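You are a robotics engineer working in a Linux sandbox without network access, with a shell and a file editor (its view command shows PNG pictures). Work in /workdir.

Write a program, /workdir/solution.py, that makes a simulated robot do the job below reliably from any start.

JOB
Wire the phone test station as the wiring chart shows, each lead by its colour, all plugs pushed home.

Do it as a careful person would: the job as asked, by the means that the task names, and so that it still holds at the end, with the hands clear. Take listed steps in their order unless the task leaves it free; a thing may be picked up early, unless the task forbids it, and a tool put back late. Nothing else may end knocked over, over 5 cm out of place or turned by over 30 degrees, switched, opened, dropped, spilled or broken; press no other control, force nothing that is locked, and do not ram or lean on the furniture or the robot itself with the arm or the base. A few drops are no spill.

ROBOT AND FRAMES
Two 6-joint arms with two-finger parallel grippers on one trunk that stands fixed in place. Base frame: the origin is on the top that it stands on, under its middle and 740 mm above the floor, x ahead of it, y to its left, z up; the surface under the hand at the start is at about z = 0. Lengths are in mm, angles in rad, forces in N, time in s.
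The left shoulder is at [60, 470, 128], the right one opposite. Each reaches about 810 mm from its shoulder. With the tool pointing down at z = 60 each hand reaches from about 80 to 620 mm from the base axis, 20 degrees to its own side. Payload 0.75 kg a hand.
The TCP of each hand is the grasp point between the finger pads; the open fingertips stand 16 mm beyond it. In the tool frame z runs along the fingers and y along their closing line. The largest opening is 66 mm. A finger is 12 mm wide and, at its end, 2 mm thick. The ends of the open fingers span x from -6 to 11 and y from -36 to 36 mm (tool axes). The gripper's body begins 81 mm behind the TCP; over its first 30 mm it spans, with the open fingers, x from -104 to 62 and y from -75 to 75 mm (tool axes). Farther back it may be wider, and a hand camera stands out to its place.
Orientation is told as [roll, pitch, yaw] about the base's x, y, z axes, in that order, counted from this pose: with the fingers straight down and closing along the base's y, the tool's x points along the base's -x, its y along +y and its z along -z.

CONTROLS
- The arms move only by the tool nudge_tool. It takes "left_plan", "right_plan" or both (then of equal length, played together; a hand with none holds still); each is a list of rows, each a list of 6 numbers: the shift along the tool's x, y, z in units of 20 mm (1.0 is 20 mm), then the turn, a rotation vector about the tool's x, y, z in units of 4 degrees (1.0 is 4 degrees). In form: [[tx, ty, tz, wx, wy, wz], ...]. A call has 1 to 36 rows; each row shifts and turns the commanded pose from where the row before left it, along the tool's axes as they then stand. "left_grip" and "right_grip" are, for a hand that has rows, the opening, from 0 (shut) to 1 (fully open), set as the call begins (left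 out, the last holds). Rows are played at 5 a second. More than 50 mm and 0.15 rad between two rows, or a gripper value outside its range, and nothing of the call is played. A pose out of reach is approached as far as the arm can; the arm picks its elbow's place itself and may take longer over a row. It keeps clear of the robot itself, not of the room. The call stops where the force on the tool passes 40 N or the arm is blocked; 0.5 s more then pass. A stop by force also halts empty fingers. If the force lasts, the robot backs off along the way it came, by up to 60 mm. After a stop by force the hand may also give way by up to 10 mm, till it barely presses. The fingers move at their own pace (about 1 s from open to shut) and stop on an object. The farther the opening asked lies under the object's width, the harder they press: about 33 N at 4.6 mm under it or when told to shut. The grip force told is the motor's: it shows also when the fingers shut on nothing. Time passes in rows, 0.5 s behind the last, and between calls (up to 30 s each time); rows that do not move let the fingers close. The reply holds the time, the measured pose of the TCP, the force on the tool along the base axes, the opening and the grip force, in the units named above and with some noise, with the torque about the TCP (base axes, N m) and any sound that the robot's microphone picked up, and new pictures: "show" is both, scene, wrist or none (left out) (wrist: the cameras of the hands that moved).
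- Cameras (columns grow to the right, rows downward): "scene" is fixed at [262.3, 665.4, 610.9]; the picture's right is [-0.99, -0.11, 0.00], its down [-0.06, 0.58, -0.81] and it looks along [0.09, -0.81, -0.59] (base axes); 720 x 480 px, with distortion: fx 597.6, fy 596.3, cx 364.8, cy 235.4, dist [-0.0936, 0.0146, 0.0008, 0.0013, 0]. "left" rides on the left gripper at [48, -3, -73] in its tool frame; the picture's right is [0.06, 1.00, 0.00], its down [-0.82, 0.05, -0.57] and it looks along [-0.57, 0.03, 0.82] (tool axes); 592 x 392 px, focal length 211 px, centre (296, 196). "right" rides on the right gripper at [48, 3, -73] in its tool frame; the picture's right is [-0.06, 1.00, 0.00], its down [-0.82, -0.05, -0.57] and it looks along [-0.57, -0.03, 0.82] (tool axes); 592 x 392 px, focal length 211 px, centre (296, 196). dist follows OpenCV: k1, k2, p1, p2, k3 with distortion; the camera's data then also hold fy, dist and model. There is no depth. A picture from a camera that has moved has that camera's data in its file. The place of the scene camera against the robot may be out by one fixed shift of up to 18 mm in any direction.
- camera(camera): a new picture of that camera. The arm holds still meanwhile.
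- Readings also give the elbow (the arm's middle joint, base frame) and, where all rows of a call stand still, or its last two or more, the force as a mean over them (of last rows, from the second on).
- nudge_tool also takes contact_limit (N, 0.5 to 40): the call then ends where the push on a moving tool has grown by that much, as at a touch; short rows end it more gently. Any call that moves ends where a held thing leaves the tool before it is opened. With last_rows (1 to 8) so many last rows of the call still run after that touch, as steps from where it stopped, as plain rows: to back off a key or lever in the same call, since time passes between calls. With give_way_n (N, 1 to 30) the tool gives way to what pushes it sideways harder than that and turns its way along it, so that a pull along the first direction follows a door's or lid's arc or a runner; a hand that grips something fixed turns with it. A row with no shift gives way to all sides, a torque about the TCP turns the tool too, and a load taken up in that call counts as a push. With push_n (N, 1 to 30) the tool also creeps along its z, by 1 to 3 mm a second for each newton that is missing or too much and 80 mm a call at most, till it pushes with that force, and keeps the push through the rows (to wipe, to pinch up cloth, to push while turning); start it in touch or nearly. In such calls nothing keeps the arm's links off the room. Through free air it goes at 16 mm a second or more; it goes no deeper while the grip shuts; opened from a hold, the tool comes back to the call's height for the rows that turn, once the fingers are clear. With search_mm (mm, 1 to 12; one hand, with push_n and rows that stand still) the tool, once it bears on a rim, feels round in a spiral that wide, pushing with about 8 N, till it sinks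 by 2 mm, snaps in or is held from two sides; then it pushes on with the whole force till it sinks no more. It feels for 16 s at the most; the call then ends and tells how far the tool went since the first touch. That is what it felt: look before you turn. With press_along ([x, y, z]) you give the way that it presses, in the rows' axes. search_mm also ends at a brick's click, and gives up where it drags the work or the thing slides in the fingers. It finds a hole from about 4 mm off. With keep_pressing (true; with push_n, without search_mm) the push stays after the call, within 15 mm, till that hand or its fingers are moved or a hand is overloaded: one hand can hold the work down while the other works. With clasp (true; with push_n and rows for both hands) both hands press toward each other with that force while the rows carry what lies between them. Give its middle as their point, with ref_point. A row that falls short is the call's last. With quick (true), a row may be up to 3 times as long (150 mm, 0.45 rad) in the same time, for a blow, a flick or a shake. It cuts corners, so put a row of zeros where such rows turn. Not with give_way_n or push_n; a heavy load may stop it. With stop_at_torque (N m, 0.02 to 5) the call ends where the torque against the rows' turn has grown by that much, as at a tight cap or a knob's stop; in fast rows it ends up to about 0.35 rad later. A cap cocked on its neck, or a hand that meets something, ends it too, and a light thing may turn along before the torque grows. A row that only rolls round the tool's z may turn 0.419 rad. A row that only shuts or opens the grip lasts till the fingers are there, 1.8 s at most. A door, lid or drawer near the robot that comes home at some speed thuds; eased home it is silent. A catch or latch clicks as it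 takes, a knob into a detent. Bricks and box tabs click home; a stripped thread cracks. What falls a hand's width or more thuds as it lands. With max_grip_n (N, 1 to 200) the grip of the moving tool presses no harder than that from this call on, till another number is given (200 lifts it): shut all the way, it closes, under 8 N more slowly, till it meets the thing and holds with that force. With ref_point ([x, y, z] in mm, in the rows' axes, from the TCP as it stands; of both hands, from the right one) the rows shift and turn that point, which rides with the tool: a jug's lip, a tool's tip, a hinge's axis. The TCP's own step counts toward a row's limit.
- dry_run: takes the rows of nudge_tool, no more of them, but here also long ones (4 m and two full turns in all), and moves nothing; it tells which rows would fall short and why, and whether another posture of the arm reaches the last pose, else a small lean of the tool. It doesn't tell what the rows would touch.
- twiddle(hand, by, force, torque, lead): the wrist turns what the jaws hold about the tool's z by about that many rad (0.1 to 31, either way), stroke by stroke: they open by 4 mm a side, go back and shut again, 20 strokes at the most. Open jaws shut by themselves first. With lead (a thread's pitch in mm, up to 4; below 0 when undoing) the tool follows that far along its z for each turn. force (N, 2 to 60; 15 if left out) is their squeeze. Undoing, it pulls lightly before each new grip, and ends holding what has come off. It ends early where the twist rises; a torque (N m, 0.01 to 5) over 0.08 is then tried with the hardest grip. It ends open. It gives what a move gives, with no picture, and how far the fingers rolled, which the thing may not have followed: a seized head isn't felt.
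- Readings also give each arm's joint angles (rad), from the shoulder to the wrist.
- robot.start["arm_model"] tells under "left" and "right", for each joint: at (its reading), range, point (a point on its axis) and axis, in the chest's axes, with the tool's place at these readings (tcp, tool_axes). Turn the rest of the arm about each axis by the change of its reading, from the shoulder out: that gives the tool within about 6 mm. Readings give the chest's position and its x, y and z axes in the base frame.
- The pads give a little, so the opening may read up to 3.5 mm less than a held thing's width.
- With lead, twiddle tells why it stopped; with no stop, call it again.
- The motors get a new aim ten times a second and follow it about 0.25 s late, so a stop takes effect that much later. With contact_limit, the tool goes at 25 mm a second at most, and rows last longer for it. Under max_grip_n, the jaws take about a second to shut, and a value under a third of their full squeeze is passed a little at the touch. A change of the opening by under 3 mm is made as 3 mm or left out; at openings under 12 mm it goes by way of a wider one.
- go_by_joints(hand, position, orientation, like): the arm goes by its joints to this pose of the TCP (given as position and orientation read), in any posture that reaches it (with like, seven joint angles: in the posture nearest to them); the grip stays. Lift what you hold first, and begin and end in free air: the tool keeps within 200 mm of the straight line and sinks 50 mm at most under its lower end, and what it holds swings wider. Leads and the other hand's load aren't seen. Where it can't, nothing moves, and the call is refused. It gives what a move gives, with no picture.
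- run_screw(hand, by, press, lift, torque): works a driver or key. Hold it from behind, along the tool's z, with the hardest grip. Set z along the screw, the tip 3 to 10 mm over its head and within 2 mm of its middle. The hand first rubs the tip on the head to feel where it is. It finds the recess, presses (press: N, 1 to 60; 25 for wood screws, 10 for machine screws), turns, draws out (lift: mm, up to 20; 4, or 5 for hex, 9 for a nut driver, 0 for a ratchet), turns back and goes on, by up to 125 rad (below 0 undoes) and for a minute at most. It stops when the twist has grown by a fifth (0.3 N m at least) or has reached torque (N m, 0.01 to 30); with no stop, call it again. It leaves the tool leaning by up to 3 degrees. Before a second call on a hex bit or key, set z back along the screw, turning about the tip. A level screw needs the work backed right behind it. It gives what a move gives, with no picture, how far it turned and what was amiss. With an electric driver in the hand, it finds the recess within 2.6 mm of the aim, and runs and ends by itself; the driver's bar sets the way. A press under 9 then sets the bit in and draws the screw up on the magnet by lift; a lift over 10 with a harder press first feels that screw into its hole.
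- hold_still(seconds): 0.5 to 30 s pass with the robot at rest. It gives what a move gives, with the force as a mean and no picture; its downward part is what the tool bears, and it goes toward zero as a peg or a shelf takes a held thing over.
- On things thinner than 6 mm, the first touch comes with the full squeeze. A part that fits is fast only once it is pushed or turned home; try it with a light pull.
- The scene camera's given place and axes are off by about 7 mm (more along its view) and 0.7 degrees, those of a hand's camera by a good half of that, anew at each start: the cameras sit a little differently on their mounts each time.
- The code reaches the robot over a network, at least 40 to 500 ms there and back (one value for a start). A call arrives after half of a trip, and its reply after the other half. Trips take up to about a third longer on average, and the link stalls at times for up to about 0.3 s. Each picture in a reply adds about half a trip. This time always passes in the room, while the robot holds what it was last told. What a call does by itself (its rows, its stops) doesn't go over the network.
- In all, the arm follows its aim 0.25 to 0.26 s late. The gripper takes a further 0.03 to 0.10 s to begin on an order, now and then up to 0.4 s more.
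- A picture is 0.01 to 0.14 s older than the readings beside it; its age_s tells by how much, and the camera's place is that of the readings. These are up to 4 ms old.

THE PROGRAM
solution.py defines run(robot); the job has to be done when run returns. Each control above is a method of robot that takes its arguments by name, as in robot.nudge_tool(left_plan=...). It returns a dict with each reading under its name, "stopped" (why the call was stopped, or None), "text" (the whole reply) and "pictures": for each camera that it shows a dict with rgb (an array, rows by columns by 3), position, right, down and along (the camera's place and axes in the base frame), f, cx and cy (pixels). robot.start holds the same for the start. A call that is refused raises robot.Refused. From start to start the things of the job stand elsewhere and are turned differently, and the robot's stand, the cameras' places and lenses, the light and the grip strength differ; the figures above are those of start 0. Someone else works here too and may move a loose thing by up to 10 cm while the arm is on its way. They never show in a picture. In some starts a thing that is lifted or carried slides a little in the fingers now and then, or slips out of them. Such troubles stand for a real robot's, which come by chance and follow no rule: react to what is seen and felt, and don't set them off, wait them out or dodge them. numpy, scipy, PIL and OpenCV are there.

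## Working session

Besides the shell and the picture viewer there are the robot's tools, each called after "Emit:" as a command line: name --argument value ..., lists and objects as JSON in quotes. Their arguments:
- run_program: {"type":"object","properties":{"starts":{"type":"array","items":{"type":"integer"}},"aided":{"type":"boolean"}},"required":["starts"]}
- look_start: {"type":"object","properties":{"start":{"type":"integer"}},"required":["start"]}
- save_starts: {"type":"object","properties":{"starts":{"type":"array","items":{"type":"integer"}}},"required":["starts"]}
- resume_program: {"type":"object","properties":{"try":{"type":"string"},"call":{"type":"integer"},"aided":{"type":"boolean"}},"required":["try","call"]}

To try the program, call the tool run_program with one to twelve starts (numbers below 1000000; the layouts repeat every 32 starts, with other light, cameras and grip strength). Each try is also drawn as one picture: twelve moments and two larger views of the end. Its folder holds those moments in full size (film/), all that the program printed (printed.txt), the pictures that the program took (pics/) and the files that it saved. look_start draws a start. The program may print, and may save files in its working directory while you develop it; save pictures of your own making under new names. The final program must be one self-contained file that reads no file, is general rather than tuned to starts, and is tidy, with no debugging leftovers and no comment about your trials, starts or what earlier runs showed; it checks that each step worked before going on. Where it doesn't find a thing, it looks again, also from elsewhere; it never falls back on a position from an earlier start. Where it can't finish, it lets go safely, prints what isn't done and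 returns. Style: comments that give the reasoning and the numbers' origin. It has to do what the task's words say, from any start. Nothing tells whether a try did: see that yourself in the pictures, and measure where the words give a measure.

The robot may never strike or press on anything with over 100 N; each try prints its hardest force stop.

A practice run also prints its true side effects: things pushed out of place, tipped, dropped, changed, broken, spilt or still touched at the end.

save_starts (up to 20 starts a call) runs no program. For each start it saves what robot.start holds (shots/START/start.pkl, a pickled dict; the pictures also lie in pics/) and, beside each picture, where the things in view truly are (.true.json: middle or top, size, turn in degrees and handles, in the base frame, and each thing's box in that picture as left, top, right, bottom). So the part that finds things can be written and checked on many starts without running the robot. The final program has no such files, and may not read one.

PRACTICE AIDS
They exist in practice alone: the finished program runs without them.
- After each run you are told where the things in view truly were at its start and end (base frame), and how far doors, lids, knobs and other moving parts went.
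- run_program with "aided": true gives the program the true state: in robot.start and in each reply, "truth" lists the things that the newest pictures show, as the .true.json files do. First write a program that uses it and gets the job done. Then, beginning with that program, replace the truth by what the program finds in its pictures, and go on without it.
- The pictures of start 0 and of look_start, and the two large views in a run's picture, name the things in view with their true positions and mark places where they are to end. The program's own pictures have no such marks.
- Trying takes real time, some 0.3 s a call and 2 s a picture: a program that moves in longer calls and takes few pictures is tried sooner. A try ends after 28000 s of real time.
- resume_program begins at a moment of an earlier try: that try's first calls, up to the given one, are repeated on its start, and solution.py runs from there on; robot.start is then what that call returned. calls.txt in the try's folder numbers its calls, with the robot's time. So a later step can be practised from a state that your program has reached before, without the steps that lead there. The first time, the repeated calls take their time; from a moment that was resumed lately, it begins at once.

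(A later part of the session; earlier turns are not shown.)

View /workdir/view/a.png

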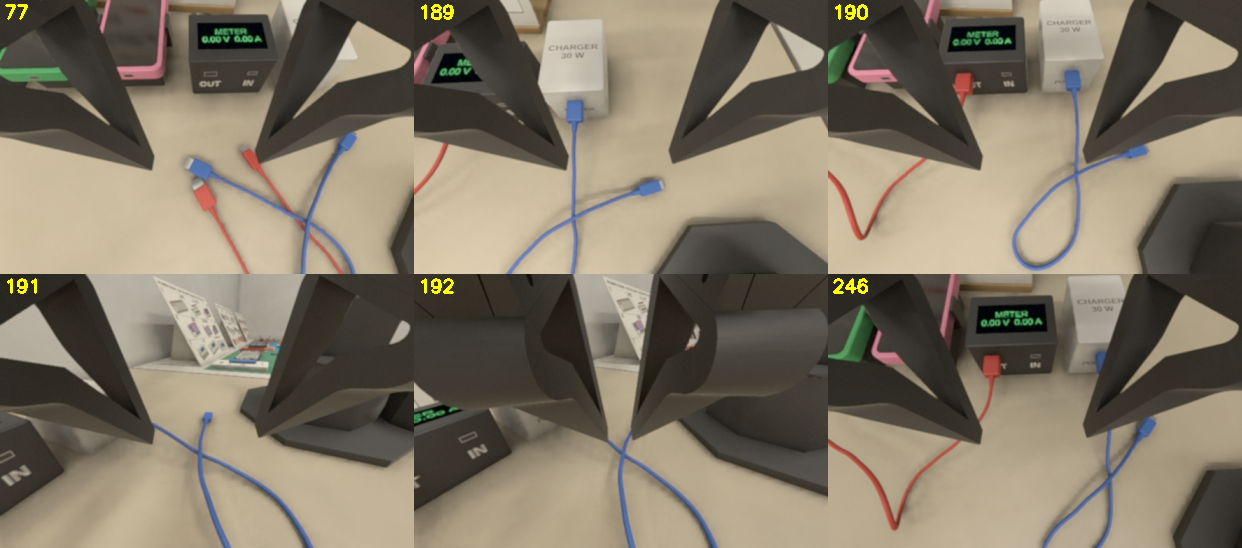

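```bash
cd /workdir && wc -l src/*.py dev.py && cat src/a_arm.py src/b_shapes.py
```

```text
   195 src/a_arm.py
   180 src/b_shapes.py
    91 src/c_hand.py
   155 src/d_world.py
   358 src/e_plugs.py
    56 src/f_sockets.py
   160 src/g_rig.py
   729 src/h_job.py
     4 src/z_main.py
    65 dev.py
  1993 total
import copy
import itertools

import cv2
import numpy as np
from scipy.spatial.transform import Rotation

# ---------------------------------------------------------------- geometry

FINGERS_DOWN = np.diag([-1.0, 1.0, -1.0])   # the tool's axes at orientation [0, 0, 0]


def turn(vector):
    return cv2.Rodrigues(np.asarray(vector, float))[0]


def turn_vector(matrix):
    return Rotation.from_matrix(matrix).as_rotvec()


def about_z(angle):
    return turn([0, 0, angle])


def tool_axes(heading, lean):
    """Fingers that close level, across `heading`, and point `lean` rad ahead of straight down."""
    return about_z(heading) @ turn([0, -lean, 0]) @ FINGERS_DOWN


def frame(axes, origin):
    pose = np.eye(4)
    pose[:3, :3], pose[:3, 3] = axes, origin
    return pose


def invert(pose):
    return frame(pose[:3, :3].T, -pose[:3, :3].T @ pose[:3, 3])


def apply(pose, points):
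    return np.asarray(points, float) @ pose[:3, :3].T + pose[:3, 3]


def shifted(pose, shift):
    return frame(pose[:3, :3], pose[:3, 3] + shift)


def along(distance):
    return shifted(np.eye(4), (distance, 0, 0))


def lattice(*ranges):
    """All points whose coordinates come from these ranges, as a list."""
    return np.stack(np.meshgrid(*ranges, indexing="ij"), -1).reshape(-1, len(ranges)).astype(float)


def gap(a, b):
    """Shift and turn, in base axes, that take pose a to pose b."""
    return np.r_[b[:3, 3] - a[:3, 3], turn_vector(b[:3, :3] @ a[:3, :3].T)]


def moved(pose, step):
    return frame(turn(step[3:]) @ pose[:3, :3], pose[:3, 3] + step[:3])


# ---------------------------------------------------------------- arms

class Arm:
    """One arm, moved in the frame of its own readings.

    Each joint is a soft spring with dry friction: it sags, and stops a nearly fixed angle short
    of its aim. So every aim is put that far beyond the goal, joint by joint, and the sag is
    learnt from where the joints come to rest.
    """

    JOINTS = [0, 1, 3, 4, 5, 6]     # the third of the seven listed joints is fixed
    FRICTION = np.array([4.5, 9.0, 7.5, 2.5, 2.0, 3.5]) / 1000      # half the dead band measured at each joint
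    STIFFNESS = np.array([75, 250, 200, 50, 100, 25])               # N m per rad, from pushes on a device

    def __init__(self, robot, side):
        self.robot, self.side = robot, side
        model = robot.start["arm_model"][side]
        chest = np.array(robot.start["chest position"])
        self.q0 = np.array(model["at"])[self.JOINTS]
        self.limits = np.array(model["range"])[self.JOINTS]
        self.points = np.array(model["point"])[self.JOINTS] + chest
        self.axes = np.array(model["axis"])[self.JOINTS]
        self.axes /= np.linalg.norm(self.axes, axis=1)[:, None]
        self.tool0 = frame(Rotation.from_matrix(np.transpose(model["tool_axes"])).as_matrix(),
                           np.array(model["tcp"]) + chest)
        self.sag = np.zeros(6)
        self.heard = ""
        self.read(robot.start)
        self.aim = self.pose

    def read(self, reply):
        self.reply = reply
        axes = Rotation.from_euler("xyz", reply[self.side + "_orientation"]).as_matrix()
        self.pose = frame(axes @ FINGERS_DOWN, reply[self.side + "_position"])
        # The pose is told more finely than the joint angles, so these are worked out from it.
        told = np.array(reply[self.side + "_joint angles"])[self.JOINTS]
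        self.q = self.inverse(self.pose, told)
        if self.q is None:
            self.q = told
        self.opening = reply[self.side + "_gripper_width"]
        self.force = np.array(reply.get(self.side + "_mean force") or reply[self.side + "_contact_force"])
        self.halted = reply["stopped"] or next((key for key in reply if "out of reach" in key), None)
        self.heard += str(reply.get("heard", ""))

    def forward(self, q):
        """The tool's pose and its Jacobian (shift, turn) at joint angles q."""
        link = np.eye(4)
        axes, points = np.empty((6, 3)), np.empty((6, 3))
        for j in range(6):
            axes[j], points[j] = link[:3, :3] @ self.axes[j], apply(link, self.points[j])
            spin = turn(self.axes[j] * (q[j] - self.q0[j]))
            link = link @ frame(spin, self.points[j] - spin @ self.points[j])
        tool = link @ self.tool0
        return tool, np.vstack([np.cross(axes, tool[:3, 3] - points).T, axes.T])

    def inverse(self, pose, q):
        """Joint angles near q for this pose, or None where it is out of reach."""
        q = np.array(q, float)
        for _ in range(40):
            tool, jacobian = self.forward(q)
            step = np.linalg.lstsq(jacobian, gap(tool, pose), rcond=None)[0]
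            size = np.abs(step).max()
            q += step * min(1.0, 0.3 / max(size, 1e-9))
            if size < 1e-5:
                return q
        return None

    def rows(self, poses):
        """nudge_tool rows that lead the aim through these poses."""
        rows = []
        for pose in poses:
            step = invert(self.aim) @ pose
            shift, spin = step[:3, 3], turn_vector(step[:3, :3])
            parts = int(max(np.linalg.norm(shift) / 49, np.linalg.norm(spin) / 0.147)) + 1
            for k in range(parts):
                rows.append([float(v) for v in np.r_[turn(-spin * k / parts) @ shift / 20,
                                                     np.degrees(spin) / 4] / parts])
            self.aim = pose
        return rows

    def plan(self, goals, pace):
        """Aims for straight lines through the goals, and the way each joint turns at the end."""
        aims, pose, q, way = [], self.pose, self.q, np.zeros(6)
        for goal in goals:
            step = gap(pose, goal)
            count = int(max(np.linalg.norm(step[:3]) / pace, np.linalg.norm(step[3:]) / 0.1)) + 1
            for k in range(1, count + 1):
                ahead = self.inverse(moved(pose, step * k / count), q)
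                way = np.where(np.abs(ahead - q) > 0.0006, np.sign(ahead - q), way)
                # Where the wrist has to swing far for a short step, it gets more rows for that.
                for q in np.linspace(q, ahead, int(np.abs(ahead - q).max() / 0.2) + 2)[1:]:
                    aims.append(self.forward(q + self.sag + way * self.FRICTION)[0])
            pose = goal
        return aims, q, way

    def play(self, aims, grip=None, **options):
        rows = self.rows(aims)
        if grip is not None:
            options[self.side + "_grip"] = min(1.0, grip / 66.0)
        for first in range(0, len(rows), 36):
            last = first + 36 >= len(rows)
            given = options if last else {k: v for k, v in options.items() if k != "show"}
            self.read(self.robot.nudge_tool(**{self.side + "_plan": rows[first:first + 36]}, **given))
            if self.halted:
                # A stop sets the aim to where the arm is; out of reach, it stays where the arm could get.
                self.aim = self.pose if self.reply["stopped"] else self.forward(self.q + self.sag)[0]
                break

    def move(self, *goals, pace=30.0, free=True, **options):
        """Goes through the goals. Where nothing is in the way, the sag is learnt."""
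        before = self.q
        aims, goal, way = self.plan(goals, pace)
        self.play(aims + aims[-1:], **options)
        if free and not self.halted and np.linalg.norm(self.force) < 6:
            short = goal - self.q
            if np.abs(short).max() < 0.05:
                # A joint that hasn't stirred tells something only if it should have.
                telling = ((self.q - before) * way > 0.002) | (short * way > 0)
                self.sag = np.clip(self.sag + 0.7 * short * telling, -0.05, 0.05)

    def pressing(self, aim, force):
        """`aim`, changed so that the tool pushes with this force (base axes) on what holds it still.
        The joints give so unequally that an aim put straight ahead would push far to one side."""
        torques = self.forward(self.q)[1][:3].T @ force / 1000
        return self.forward(self.inverse(aim, self.q) + torques / self.STIFFNESS)[0]

    def relax(self):
        """Takes the load off the joints, so that the tool stays where it is when it comes free."""
        step = gap(self.aim, self.forward(self.q + self.sag)[0])
        self.play([moved(self.aim, step * share) for share in (0.25, 0.5, 0.75, 1, 1)])


# ---------------------------------------------------------------- models of what is seen
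# A model is a table of points on a thing's edges. Each row: the point (on the axis of the
# edge's rounding), the normals of the two faces that meet there, the rounding's radius, the
# colour weights under which the inside is higher than the outside, and 1 for a flat border
# (there the second normal points outward in the face).

DARK, WARM, RED, GREEN = (-.33, -.33, -.33), (.7, 0, -.7), (.7, -.7, 0), (-.7, .7, 0)
BLUE, YELLOW, WHITE = (-.7, 0, .7), (.35, .35, -.7), (-1.5, 0, 1.7)
X, Y, Z = np.eye(3)


def edge(start, end, first, second, radius, colour, count, flat=0):
    along = np.linspace(start, end, 2 * count + 1)[1::2]
    return np.hstack([along, np.tile(np.r_[first, second, radius, colour, flat], (count, 1))])


def box_edges(low, high, radius, colour, counts, corner=0.0):
    """The twelve edges of a rounded box; `corner` is a larger radius of the upright ones."""
    low, high, rows = np.array(low, float), np.array(high, float), []
    middle, half, corner = (low + high) / 2, (high - low) / 2, max(corner, radius)
    for a, b, c in ((0, 1, 2), (1, 2, 0), (2, 0, 1)):
        r = corner if a == 2 else radius
        run = np.eye(3)[a] * (half[a] - (radius if a == 2 else corner))
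        for first in (np.eye(3)[b], -np.eye(3)[b]):
            for second in (np.eye(3)[c], -np.eye(3)[c]):
                centre = middle + first * (half[b] - r) + second * (half[c] - r)
                rows.append(edge(centre - run, centre + run, first, second, r, colour, counts[a]))
    return np.vstack(rows)


def panel_edges(near, far, width, height, colour, counts, corner=2.0):
    """The border of a level rectangle, such as a screen."""
    rows = []
    for x, out in ((near, -X), (far, X)):
        rows.append(edge((x, corner - width / 2, height), (x, width / 2 - corner, height),
                         Z, out, 0, colour, counts[1], 1))
    for s in (-1, 1):
        rows.append(edge((near + corner, s * width / 2, height), (far - corner, s * width / 2, height),
                         Z, s * Y, 0, colour, counts[0], 1))
    return np.vstack(rows)


class Device:
    """A box of the station. Its frame: under the middle of the front, x into it, z up."""

    def __init__(self, size, colour, place, screen=None, screen_colour=DARK, foot=0.0,
                 radius=2.5, corner=0.0):
        depth, width, height = size
        self.low, self.high = np.array([0, -width / 2, foot]), np.array([depth, width / 2, height])
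        self.place = place
        parts = [box_edges(self.low, self.high, radius, colour, (12, 12, 2 if foot else 6), corner)]
        if screen is not None:
            parts.append(panel_edges(*screen, height, screen_colour, (8, 10), corner or 2.0))
        self.edges = np.vstack(parts)


def phone(colour, place):
    return Device((152, 76, 48), colour, place, (5, 143.5, 66), -np.array(colour) + np.array(DARK) / 2,
                  foot=33.7, radius=2.0, corner=10.0)


# Sizes and places along the row were measured from hand camera pictures, to about half a millimetre.
DEVICES = {
    "reader": Device((119, 69.5, 56), WARM, 275, (9, 34.5, 55.5)),
    "computer": Device((124, 124, 63), DARK, 160, (27.5, 96, 104.5)),
    "green phone": phone(GREEN, 40),
    "pink phone": phone(RED, -60),
    "meter": Device((69.5, 94, 59), DARK, -175, (15, 54, 74.5)),
    "charger": Device((100, 65.5, 59), WHITE, -275),
}


# ---------------------------------------------------------------- pictures

class View:
    """A hand camera's picture, scaled so that the bench top is (1, 1, 1)."""

    def __init__(self, picture, free):
        self.f = picture["f"]
        self.centre = np.array([picture["cx"], picture["cy"]]) - 0.5
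        self.free = free
        rgb = picture["rgb"].astype(np.float32)
        self.rgb = rgb / bench_colour(rgb, free)
        self.size = np.array(rgb.shape[1::-1])

    def project(self, points):
        """Pixels of points in the camera's frame."""
        return self.centre + self.f * points[..., :2] / np.maximum(points[..., 2:], 1.0)

    def sample(self, pixels, image=None):
        flat = np.asarray(pixels, np.float32).reshape(-1, 2)
        padded = np.zeros((-(-len(flat) // 1024) * 1024 or 1024, 2), np.float32)
        padded[:len(flat)] = flat
        image = self.rgb if image is None else image
        values = cv2.remap(image, padded.reshape(-1, 1024, 2), None, cv2.INTER_LINEAR)
        return values.reshape((-1,) + image.shape[2:])[:len(flat)].reshape(pixels.shape[:-1] + image.shape[2:])

    def sees(self, pixels):
        return self.sample(pixels, self.free) > 0.99

    def without(self, mask):
        """The same picture, with more of it marked as covered."""
        view = copy.copy(self)
        view.free = self.free * (mask < 0.5)
        return view

    def outline(self, edges, pose):
        """The visible edge points of a model at this pose in the camera's frame: their rows,
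        their places in the model, their pixels and the outward directions in the picture."""
        eye = -pose[:3, :3].T @ pose[:3, 3]
        points, first, second, flat = edges[:, :3], edges[:, 3:6], edges[:, 6:9], edges[:, 13] > 0
        tangent = np.cross(first, second)
        ray = points - eye
        ray /= np.linalg.norm(ray, axis=1)[:, None]
        out = np.cross(tangent, ray)
        across = np.linalg.norm(out, axis=1)
        out *= (np.sign(np.sum(out * np.where(flat[:, None], second, first + second), 1))
                / np.maximum(across, 1e-6))[:, None]
        shown = np.where(flat, np.sum(first * ray, 1) < -0.15,
                         (np.sum(out * first, 1) > 0) & (np.sum(out * second, 1) > 0))
        points = points + edges[:, 9:10] * out
        seen = apply(pose, points)
        rows = np.flatnonzero(shown & (across > 0.2) & (seen[:, 2] > 20))
        points, seen = points[rows], seen[rows]
        pixels = self.project(seen)
        run = self.project(seen + tangent[rows] @ pose[:3, :3].T * 0.1) - pixels
        normals = run[:, ::-1] * [1, -1] / np.maximum(np.linalg.norm(run, axis=1), 1e-9)[:, None]
        outward = self.project(seen + out[rows] @ pose[:3, :3].T * 0.1) - pixels
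        return rows, points, pixels, normals * np.sign(np.sum(normals * outward, 1))[:, None]

    def find_edges(self, pixels, normals, colours, reach, least=0.02):
        """For each point, the step in colour nearest to it along its normal: where it lies,
        and whether there is one."""
        steps = np.arange(-reach - 1.5, reach + 1.6, 0.5)
        line = pixels[:, None] + normals[:, None] * steps[:, None]
        side = normals[:, None, ::-1] * [1, -1]
        profile = sum(self.sample(line + k * side) for k in (-1, 0, 1)) / 3
        profile = np.einsum("nsc,nc->ns", profile, colours)
        slope = (profile[:, :-4] - profile[:, 4:]) / 2
        steps = steps[2:-2]
        middle = slope[:, 1:-1]
        peaks = (middle >= slope[:, :-2]) & (middle > slope[:, 2:]) & self.sees(line)[:, 3:-3]
        merit = np.where(peaks, middle, 0) * np.exp(-0.5 * (steps[1:-1] / reach) ** 2 * 2)
        best = merit.argmax(1) + 1
        n = np.arange(len(pixels))
        before, top, after = slope[n, best - 1], slope[n, best], slope[n, best + 1]
        offset = steps[best] + 0.25 * (before - after) / np.minimum(before - 2 * top + after, -1e-6)
        found = (merit.max(1, initial=0) > 0) & (top > least) & self.sees(pixels)
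        return pixels + normals * offset[:, None], found

    def misfit(self, seen, targets, normals):
        """How far points in the camera's frame lie off their edges (pixels), and how that
        changes as they shift along the camera's axes."""
        off = np.sum((self.project(seen) - targets) * normals, 1)
        slope = np.c_[normals, -np.sum(normals * seen[:, :2], 1) / seen[:, 2]] * (self.f / seen[:, 2:])
        return off, slope


def bench_colour(rgb, free):
    """The commonest pale, slightly warm colour in the picture."""
    pixels = rgb[::3, ::3][free[::3, ::3] > 0] + 1
    red, blue = np.log(pixels[:, 0] / pixels[:, 1]), np.log(pixels[:, 2] / pixels[:, 1])
    pale = pixels[(np.abs(red - 0.13) < 0.2) & (np.abs(blue + 0.23) < 0.25) & (pixels[:, 1] > 60)]
    return np.median(pale if len(pale) > 100 else pixels, axis=0).astype(np.float32)


def robust(off, scale):
    """Weights that fade out edges far off the rest."""
    return 1 / (1 + (off / scale) ** 2) ** 2


def hidden(points, eye, low, high):
    """Whether a box stands between the eye and the points (all in the box's frame)."""
    ray = points - eye
    ray = np.where(np.abs(ray) < 1e-6, 1e-6, ray)
    a, b = (low - eye) / ray, (high - eye) / ray
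    enter, leave = np.minimum(a, b).max(1), np.maximum(a, b).min(1)
    return (enter < leave) & (enter < 1) & (leave > 0)
```

```bash
cd /workdir && cat src/c_hand.py
```

```text
# ---------------------------------------------------------------- hands

# A finger's outline in the tool's frame, y counted outward from half the opening. These corners
# were triangulated from hand camera pictures at several openings, with the tip set 16 mm out.
FINGER_ROOT, TIP_FAR, TIP_NEAR, FINGER_BACK = np.array(
    [[-17.7, 4.9, -40.0], [1.2, 0.0, 14.0], [11.0, 0.6, 16.0], [17.8, 17.7, -20.0]])


def gripper_points(opening):
    """Points on the fingers, the camera and the gripper's body, in the tool's frame."""
    finger = np.vstack([np.linspace((11, 2, 16), (18, 18, -20), 4), np.linspace((1, 2, 14), (-18, 8, -40), 5), (30, 35, -50)])
    points = np.vstack([finger + Y * opening / 2, (72, 25, -62), (35, 25, -55),
                        lattice([-104], (0, 25, 50, 75), (-81, -111)), lattice((-62, -20, 20, 62), [75], [-81])])
    return np.vstack([points, points * [1, -1, 1]])


class Hand(Arm):
    """An arm with its camera."""

    def __init__(self, robot, side):
        super().__init__(robot, side)
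        self.sign = 1 if side == "left" else -1
        picture = robot.start["pictures"][side]
        axes = np.transpose([picture["right"], picture["down"], picture["along"]])
        self.mount = invert(self.pose) @ frame(Rotation.from_matrix(axes).as_matrix(), picture["position"])

    def room(self, pose):
        """How far the gripper is from its own shoulder. The robot stops it at 80 to 87 mm."""
        return np.linalg.norm(apply(pose, gripper_points(66)) - self.points[1], axis=1).min()

    def finger(self, s):
        corners = np.array([FINGER_ROOT, TIP_FAR, TIP_NEAR, FINGER_BACK])
        return (corners + [0, self.opening / 2, 0]) * [1, s, 1]

    def view(self, margin=2):
        """The newest picture, with the part that the gripper covers marked."""
        picture = self.reply["pictures"][self.side]
        height, width = picture["rgb"].shape[:2]
        covered = np.zeros((height, width), np.uint8)
        for s in (-1, 1):
            seen = apply(invert(self.mount), self.finger(s))
            root, far, near, back = [picture["cx"], picture["cy"]] + picture["f"] * seen[:, :2] / seen[:, 2:] - 0.5
            up = (root - far) / np.linalg.norm(root - far)
            out = (back - near) / np.linalg.norm(back - near)
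            # Some 35 pixels beyond the tip the finger's carriage takes over from its back.
            knee = near + out * 110
            outline = [far + up * 600, far, near, knee, knee + [s * 600, 0], knee + [s * 600, 600]]
            cv2.fillPoly(covered, [np.int32(np.round(np.array(outline) * 16))], 1, shift=4)
        covered[[0, -1]], covered[:, [0, -1]] = 1, 1
        covered = cv2.dilate(covered, np.ones((2 * margin + 1,) * 2, np.uint8))
        return View(picture, (1 - covered).astype(np.float32))

    def finger_points(self):
        """Points on the fingers' outline, the outline's run there, and a way that is outward."""
        points, runs, outs = [], [], []
        for s in (-1, 1):
            root, far, near, back = self.finger(s)
            for a, b, count, out in ((far, root, 14, (-s, 0)), (near, far, 4, (-s, 0)),
                                     (near, (near + back) / 2, 10, (0, -1))):
                points += list(np.linspace(a, b, count + 2)[1:-1])
                runs += [(b - a) / np.linalg.norm(b - a)] * count
                outs += [out] * count
        return np.array(points), np.array(runs), np.array(outs)

    def find_mount(self):
        """Fits the camera's place to the fingers' outline: it is told up to 8 mm wrong."""
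        picture = self.reply["pictures"][self.side]
        view = View(picture, np.pad(np.ones(np.subtract(picture["rgb"].shape[:2], 2), np.float32), 1))
        points, runs, outs = self.finger_points()
        seen = apply(invert(self.mount), points)
        run = view.project(seen + 0.1 * runs @ self.mount[:3, :3]) - view.project(seen)
        normals = run[:, ::-1] * [1, -1] / np.linalg.norm(run, axis=1)[:, None]
        normals *= np.sign(np.sum(normals * outs, 1))[:, None]
        steps = np.arange(-12, 12.1, 1.0)
        shifts = np.stack(np.meshgrid(steps, steps, steps), -1).reshape(-1, 1, 3)
        pixels = view.project(seen + shifts)
        grey = np.minimum(view.rgb.mean(2), 0.7)
        contrast = view.sample(pixels + 2 * normals, grey) - view.sample(pixels - 2 * normals, grey)
        shift = shifts[contrast.sum(1).argmax(), 0]
        for reach in (4, 3, 2, 2):
            targets, found = view.find_edges(view.project(seen + shift), normals,
                                             np.tile(DARK, (len(seen), 1)), reach, 0.08)
            off, slope = view.misfit(seen + shift, targets, normals)
            weights = found * robust(off, reach / 2)
            shift = shift - np.linalg.solve(slope.T * weights @ slope + 0.01 * np.eye(3), slope.T * weights @ off)
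        share = np.mean(found & (np.abs(off) < 0.8))
        if share > 0.6:
            self.mount = shifted(self.mount, -self.mount[:3, :3] @ shift)
        return share
```

```bash
cd /workdir && cat src/d_world.py src/f_sockets.py src/g_rig.py
```

```text
# ---------------------------------------------------------------- the map

class World:
    """Where the station stands and how far each hand truly is from its readings.

    One Kalman filter holds both. Its state: the station's x, y and heading, then for each arm
    six joint offsets and a rest of shift and turn that changes as the arm moves.
    """

    OFFSETS = np.radians([0.7, 0.7, 0.7, 3.0, 3.0, 3.0])
    REST = np.r_[3.0, 3.0, 3.0, np.radians([0.7, 0.7, 0.7])]

    def __init__(self, hands):
        self.first = {hand.side: 3 + 12 * k for k, hand in enumerate(hands)}
        self.state = np.r_[400.0, np.zeros(26)]
        self.spread = np.diag(np.r_[150.0, 150.0, 0.2, np.tile(np.r_[self.OFFSETS, self.REST], 2)] ** 2)
        self.last = {hand.side: hand.pose for hand in hands}

    @property
    def station(self):
        return frame(about_z(self.state[2]), (*self.state[:2], 0))

    def devices(self):
        return {name: self.station @ shifted(np.eye(4), Y * device.place) for name, device in DEVICES.items()}

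    def tool(self, hand, q=None):
        """The tool's true pose, now or at other joint readings."""
        errors = self.state[self.first[hand.side]:][:12]
        return moved(hand.forward((hand.q if q is None else q) + errors[:6])[0], errors[6:])

    def camera(self, hand):
        return self.tool(hand) @ hand.mount

    def reading(self, hand, pose, q):
        """The joint readings near q at which the tool truly has this pose, or None."""
        errors = self.state[self.first[hand.side]:][:12]
        q = hand.inverse(moved(pose, -errors[6:]), q + errors[:6])
        return None if q is None else q - errors[:6]

    def catch_up(self, hand):
        """The farther the arm has gone, the less is known about the rest of its error."""
        step = gap(self.last[hand.side], hand.pose)
        self.last[hand.side] = hand.pose
        doubt = 1 - np.exp(-(np.linalg.norm(step[:3]) + 200 * np.linalg.norm(step[3:]) + 3) / 400)
        rest = self.first[hand.side] + 6 + np.arange(6)
        keep = np.ones(len(self.state))
        keep[rest] = np.sqrt(1 - doubt)
        self.state = self.state * keep
        self.spread = self.spread * np.outer(keep, keep)
        self.spread[rest, rest] += doubt * self.REST ** 2

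    def match(self, view, camera, poses, reach):
        """The devices' visible edge points (in the station's frame), where the picture has an
        edge near each, its normal, and whether there was one."""
        parts = []
        for name, pose in poses.items():
            rows, points, pixels, normals = view.outline(DEVICES[name].edges, invert(camera) @ pose)
            clear = view.sees(pixels)
            for other in poses:
                if other != name:
                    into = invert(poses[other])
                    clear &= ~hidden(apply(into @ pose, points), apply(into, camera[:3, 3]),
                                     DEVICES[other].low - 1, DEVICES[other].high + 1)
            parts.append(np.c_[points + Y * DEVICES[name].place, pixels, normals, DEVICES[name].edges[rows, 10:13]][clear])
        points, pixels, normals, colours = np.split(np.vstack(parts), [3, 5, 7], axis=1)
        targets, found = view.find_edges(pixels, normals, colours, reach)
        return points, targets, normals, found

    def rough_places(self, view, camera):
        """Slides each device's outline over the bench and takes the best-fitting row of them."""
        into = invert(camera)
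        xs, ys = np.arange(240, 580, 4.0), np.arange(-560, 560, 4.0)
        soft = cv2.GaussianBlur(view.rgb, (0, 0), 1.2)
        scores = {}
        for name, device in DEVICES.items():
            score = np.zeros((len(xs), len(ys)), np.float32)
            # The outline changes with the view, so it is drawn anew for each tile of places.
            for i in range(0, len(xs), 17):
                for j in range(0, len(ys), 14):
                    grid = np.stack(np.meshgrid(xs[i:i + 17], ys[j:j + 14], [0.0], indexing="ij"), -1)[:, :, 0]
                    if abs(grid[..., 1].mean() - device.place) > 260:
                        continue
                    rows, points, _, normals = view.outline(device.edges[::2], into @ frame(np.eye(3), grid.mean((0, 1))))
                    pixels = view.project(apply(into, grid[:, :, None] + points))
                    step = view.sample(pixels - 2 * normals, soft) - view.sample(pixels + 2 * normals, soft)
                    step = np.sum(step * device.edges[::2][rows, 10:13], -1)
                    score[i:i + 17, j:j + 14] = np.sum(np.clip(step / 0.2, -1, 1) * view.sees(pixels), -1) / max(len(rows), 1)
            scores[name] = score
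        names = list(DEVICES)
        window = np.ones((13, 13), np.uint8)      # a device is within 24 mm of where its neighbour says
        gaps = [int(round((DEVICES[a].place - DEVICES[b].place) / 4)) for a, b in zip(names, names[1:])]
        totals = [scores[names[0]]]
        for name, cells in zip(names[1:], gaps):
            totals.append(scores[name] + np.roll(cv2.dilate(totals[-1], window), -cells, 1))
        allowed, places = np.ones_like(totals[0]), {}
        for name, total, cells in zip(names[::-1], totals[::-1], gaps[::-1] + [0]):
            i, j = np.unravel_index(np.where(allowed > 0, total, -9).argmax(), total.shape)
            if scores[name][i, j] > 0.2:
                places[name] = frame(np.eye(3), (xs[i], ys[j], 0))
            allowed = np.zeros_like(total)
            allowed[i, j] = 1
            allowed = np.roll(cv2.dilate(allowed, window), cells, 1)
        return places

    def equations(self, hand, view, spots, targets, normals):
        """The misfit of points of the station and its slope against the state."""
        tool = self.tool(hand)
        camera, spots = tool @ hand.mount, apply(self.station, spots)
        off, slope = view.misfit(apply(invert(camera), spots), targets, normals)
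        slope = slope @ camera[:3, :3].T
        full, h = np.zeros((len(off), len(self.state))), self.first[hand.side]
        full[:, :2], full[:, 2] = slope[:, :2], np.cross(spots - self.station[:3, 3], slope)[:, 2]
        full[:, h + 6:h + 12] = -np.c_[slope, np.cross(spots - tool[:3, 3], slope)]
        full[:, h:h + 6] = full[:, h + 6:h + 12] @ hand.forward(hand.q + self.state[h:h + 6])[1]
        return off, full

    def observe(self, hand, view, reaches=(6, 4, 3, 2, 2), rough=None, least=0.5):
        """Updates the map from a picture, if at least that share of the edges then fits.
        `rough` is a first match that doesn't rest on the map."""
        self.catch_up(hand)
        before, known = self.state, np.linalg.inv(self.spread)
        for reach in reaches:
            points, targets, normals, found = rough or self.match(view, self.camera(hand), self.devices(), reach)
            for scale in ((1e3, 1e3, 30, 12, reach) if rough else (reach, reach / 2)):
                off, slope = self.equations(hand, view, points, targets, normals)
                # Neighbouring points share their errors, so each counts as good to a pixel only.
                weights = found * robust(off, scale)
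                information = known + slope.T * weights @ slope
                self.state = self.state + np.linalg.solve(information, known @ (before - self.state) - slope.T * weights @ off)
            rough = None
        fitting = np.sum(found & (np.abs(off) < 1.0))
        self.fit = int(fitting), len(off)  # DEV
        if fitting < max(15, least * len(off)):
            self.state = before
            return False
        self.spread = np.linalg.inv(information)
        return True

    def pin(self, hand, view, spot, pixel):
        """Makes the map put a spot of the station right at this pixel."""
        off, slope = self.equations(hand, view, np.array([spot, spot]), pixel, np.eye(2))
        gain = self.spread @ slope.T @ np.linalg.inv(slope @ self.spread @ slope.T + 0.002 * np.eye(2))
        self.state, self.spread = self.state - gain @ off, self.spread - gain @ slope @ self.spread

    def survey(self, hand, view):
        """Finds the station in a picture whose pose may be several degrees off."""
        for pitch, yaw in ((0, 0), (0, 1), (0, -1), (1, 0), (-1, 0), (1, 1), (-1, -1), (1, -1), (-1, 1)):
            camera = moved(self.camera(hand), np.r_[0, 0, 0, 0, 0.07 * pitch, 0.12 * yaw])
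            places = self.rough_places(view, camera)
            if len(places) >= 3 and self.observe(hand, view, (6, 8, 6, 5, 4, 3, 2, 2),
                                                 self.match(view, camera, places, 6), 0.7):
                return True
        return False


# ---------------------------------------------------------------- sockets

class Socket:
    """A socket 40 mm over the bench. Its frame: the middle of the mouth, x inward, z up."""

    MOUTHS = {WIDE: (13.6, 6.0), NARROW: (9.5, 3.8)}      # inside a bright rim 0.7 mm wide

    def __init__(self, name, device, offset, kind, proud=0.0):
        self.name, self.kind = name, kind
        self.place = frame(np.eye(3), (-proud, DEVICES[device].place + offset, 40.0))

    def find(self, view, camera, pose, reach=6.0):
        """The pixel where the picture shows rim and hole, within `reach` of this pose, or None."""
        grain, margin = 0.2, 2.4
        half = np.array(self.MOUTHS[self.kind]) / 2
        local = invert(camera) @ pose
        cells, spare = np.int32((half + margin) / grain), int(reach / grain)
        y, z = np.meshgrid(*(np.arange(-n - spare, n + spare + 1) * grain for n in cells), indexing="ij")
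        pixels = view.project(apply(local, np.stack([0 * y, y, z], -1)))
        patch, covered = view.sample(pixels), np.float32(~view.sees(pixels))
        # The picture is blurred by most of a pixel, which is more along the foreshortened way.
        blur = [0.7 / np.linalg.norm(np.diff(pixels, axis=axis), axis=-1).mean() for axis in (1, 0)]
        inner = np.s_[spare:-spare, spare:-spare]
        hole, outer = (cv2.GaussianBlur(np.float32(np.clip((half[0] + rim - np.abs(y[inner])) / grain + 0.5, 0, 1)
                                                   * np.clip((half[1] + rim - np.abs(z[inner])) / grain + 0.5, 0, 1)),
                                        (0, 0), blur[0], sigmaY=blur[1]) for rim in (0, 0.7))
        shapes = np.array([hole, outer - hole])
        shapes -= shapes.mean((1, 2), keepdims=True)
        ones = np.ones_like(hole)
        sums = np.array([[cv2.matchTemplate(plane, shape, cv2.TM_CCORR) for plane in cv2.split(patch)] for shape in shapes])
        levels = np.einsum("ab,bcij->acij", np.linalg.inv(np.einsum("aij,bij->ab", shapes, shapes)), sums)
        explained = np.sum(levels * sums, (0, 1))
        total = sum(cv2.matchTemplate(plane ** 2, ones, cv2.TM_CCORR)
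                    - cv2.matchTemplate(plane, ones, cv2.TM_CCORR) ** 2 / ones.size for plane in cv2.split(patch))
        score = explained / (total + 1e-4 * ones.size) * (np.sum(levels[1] - levels[0], 0) > 0)
        i, j = np.unravel_index(score.argmax(), score.shape)
        self.score = score[i, j]  # DEV
        if score[i, j] < 0.45 or not (0 < i < 2 * spare and 0 < j < 2 * spare) \
                or cv2.matchTemplate(covered, ones, cv2.TM_CCORR)[i, j] > 0.05 * ones.size:
            return None
        fine = [0.5 * (a - c) / (a - 2 * b + c) for a, b, c in (score[i - 1:i + 2, j], score[i, j - 1:j + 2])]
        self.moved = (np.array([i, j]) - spare + fine) * grain  # DEV
        return view.project(apply(local, np.r_[0, np.array([i, j]) - spare + fine] * grain))


SOCKETS = {socket.name: socket for socket in (
    Socket("battery reader LINK", "reader", 0, NARROW),
    Socket("computer READER", "computer", 28, WIDE),
    Socket("computer PHONE", "computer", -28, WIDE),
    Socket("green phone", "green phone", 0, NARROW),
    Socket("pink phone", "pink phone", 0, NARROW),
    Socket("meter OUT", "meter", 24, WIDE),
    Socket("meter IN", "meter", -24, NARROW),
    Socket("charger POWER", "charger", 0, WIDE, 0.8))}


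# ---------------------------------------------------------------- moving and looking

class Setback(Exception):
    """A step didn't work, and may be tried again."""


def heading_of(tool):
    return np.arctan2(-tool[0, 1], tool[1, 1])


class Rig:
    """Both hands, moved by their true poses. Only one at a time is out over the bench."""

    def __init__(self, robot):
        self.robot = robot
        self.hands = [Hand(robot, side) for side in ("left", "right")]
        self.world = World(self.hands)
        self.busy = None

    def posture(self, hand, pose):
        """The joint readings for a true pose of the tool, or None where the arm can't well take it."""
        wrist, shoulder = apply(pose, (0, 0, -200)), hand.points[1]
        # Upper arm and forearm are 606 mm together, and folded tightly the arm meets its own base.
        # The trunk is a pole of 45 mm radius at the origin.
        reach = wrist[:2] - shoulder[:2]
        nearest = shoulder[:2] + reach * np.clip(-shoulder[:2] @ reach / (reach @ reach), 0, 1)
        if not 190 < np.linalg.norm(wrist - shoulder) < 585 or np.linalg.norm(nearest) < 110 or hand.room(pose) < 105:
            return None
        bearing = np.arctan2(reach[1], reach[0])
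        roll = (heading_of(pose) - bearing + np.pi) % (2 * np.pi) - np.pi
        q = self.world.reading(hand, pose, np.array([-hand.sign * bearing, 0.2, 1.5, 0, 1.3, hand.sign * roll]))
        if q is None or np.any(q < hand.limits[:, 0] + 0.08) or np.any(q > hand.limits[:, 1] - 0.08) or q[4] < 0.3:
            return None
        return q

    def clear(self, pose, opening):
        """Whether the gripper keeps off the devices and the trunk, and its body off the bench."""
        points = apply(pose, gripper_points(opening))
        for name, place in self.world.devices().items():
            local = apply(invert(place), points)
            if np.all((local > DEVICES[name].low - 2) & (local < DEVICES[name].high + 2), 1).any():
                return False
        body = gripper_points(opening)[:, 2] < -45
        return np.linalg.norm(points[:, :2], axis=1).min() > 70 and points[body, 2].min() > 10

    def reaches(self, hand, opening, *poses):
        return all(self.posture(hand, pose) is not None and self.clear(pose, opening) for pose in poses)

    def passable(self, hand, poses):
        pose, q = self.world.tool(hand), hand.q
        low, high = hand.limits[:, 0] + 0.03, hand.limits[:, 1] - 0.03
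        low[4] = 0.2        # near 0 the wrist's first and last joint line up
        low, high, room = np.minimum(low, q - 0.02), np.maximum(high, q + 0.02), min(95, hand.room(pose) - 2)
        for goal in poses:
            step = gap(pose, goal)
            count = int(max(np.linalg.norm(step[:3]) / 40, np.linalg.norm(step[3:]) / 0.2)) + 1
            for k in range(1, count + 1):
                between = moved(pose, step * k / count)
                q = self.world.reading(hand, between, q)
                if q is None or np.any(q < low) or np.any(q > high) or hand.room(between) < room:
                    return False
            pose = goal
        return True

    def go(self, hand, *poses, **options):
        """Moves the tool straight through true poses."""
        if not self.passable(hand, poses):
            raise Setback("the arm can't get there")
        goals, q = [], hand.q
        for pose in poses:
            q = self.world.reading(hand, pose, q)
            goals.append(hand.forward(q)[0])
        hand.move(*goals, **options)
        if hand.halted:
            raise Setback(hand.halted)

    def settle(self, hand, pose, within, **options):
        """Goes to a pose, and again while friction leaves the tool too far to the side of it."""
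        for _ in range(3):
            self.go(hand, pose, **options)
            if np.linalg.norm(gap(self.world.tool(hand), pose)[:2]) < within:
                break

    def route(self, hand, goal, height=110.0):
        """Poses that lead up, over and down to a goal, turning the way round that the wrist allows; or None."""
        here = self.world.tool(hand)
        ends = [shifted(pose, Z * max(0, height - pose[2, 3])) for pose in (here, goal)]
        spin = (heading_of(goal) - heading_of(here) + np.pi) % (2 * np.pi) - np.pi
        middle = (ends[0][:3, 3] + ends[1][:3, 3]) / 2
        detours = [[]] + [[frame(tool_axes(heading_of(here) + total / 2, 0.15), middle + shift)]
                          for total in (spin, spin - np.sign(spin) * 2 * np.pi)
                          for shift in (0 * X, 50 * hand.sign * Y, 120 * hand.sign * Y, 80 * X)]
        for detour in detours:
            poses = [ends[0], *detour, ends[1], goal]
            if self.passable(hand, poses):
                return poses
        # Close to a joint's end no straight line will do, and the joints are turned evenly instead.
        for end in (ends[1], frame(tool_axes(0, 0.3), (260, 200 * hand.sign, 220))):
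            q = self.posture(hand, end)
            poses = [] if q is None else [self.world.tool(hand, between) for between in np.linspace(hand.q, q, 16)[1:]]
            if poses and all(self.clear(pose, hand.opening) and pose[2, 3] > min(here[2, 3] - 5, 80) for pose in poses) \
                    and self.passable(hand, poses + [ends[1], goal]):
                return poses + [ends[1], goal]
        return None

    def travel(self, hand, goal, height=110.0, **options):
        self.call(hand)
        poses = self.route(hand, goal, height)
        if poses is None:
            raise Setback("the arm can't get there")
        self.go(hand, *poses, **options)

    def call(self, hand):
        """Makes room for a hand: the other one goes to its own side."""
        other = self.busy
        if other not in (None, hand):
            self.travel(other, frame(tool_axes(0, 0.1), (290, 420 * other.sign, 220)), pace=45)
        self.busy = hand

    def view(self, hand):
        if hand.side not in (hand.reply.get("pictures") or {}):
            hand.read(self.robot.camera(camera=hand.side))
        return hand.view()

    def look(self, hand):
        """Brings the map up to date with the hand's picture, and gives what it shows."""
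        view = self.view(hand)
        self.world.observe(hand, view)
        return Sight(view, self.world.camera(hand), self.world.devices())

    def look_down(self, spot, hands):
        """Looks at a spot from as nearly above it as one of these hands can. Where that isn't
        possible, it looks from behind: most cables run that way, so their height misleads least."""
        for asides in ((0, 35), (70, 110, 160)):
            for hand in hands:
                for aside in asides:
                    for lean, ahead in ((-0.3, -15), (-0.55, 30), (-0.1, -45), (0.1, -75), (0.3, -110), (-0.7, 70)):
                        axes, eye = tool_axes(0, lean), np.array([spot[0] + ahead, spot[1] + aside * hand.sign, 180])
                        pose = frame(axes, eye - axes @ hand.mount[:3, 3])
                        if eye[0] < self.world.state[0] - 15 and self.reaches(hand, 66, pose) and self.route(hand, pose):
                            self.travel(hand, pose, pace=45, grip=66, show="wrist")
                            return self.look(hand)
        return None

    def survey(self):
        """Each hand finds its camera's mount over the bare bench, and then the station."""
        for hand in self.hands[::-1]:
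            for x, y in ((190, 170), (170, 100), (220, 260)):
                self.travel(hand, frame(tool_axes(0, -0.35), (x, y * hand.sign, 175)), pace=45, grip=66, show="wrist")
                if hand.find_mount() > 0.6:
                    break
            for x, y, z, lean in ((260, 130, 290, 0.55), (300, 80, 300, 0.45), (220, 160, 300, 0.6)):
                self.travel(hand, frame(tool_axes(0, lean), (x, y * hand.sign, z)), pace=45, show="wrist")
                if self.world.survey(hand, hand.view()):
                    break
            else:
                raise Setback("the station isn't to be seen")
        return True
```

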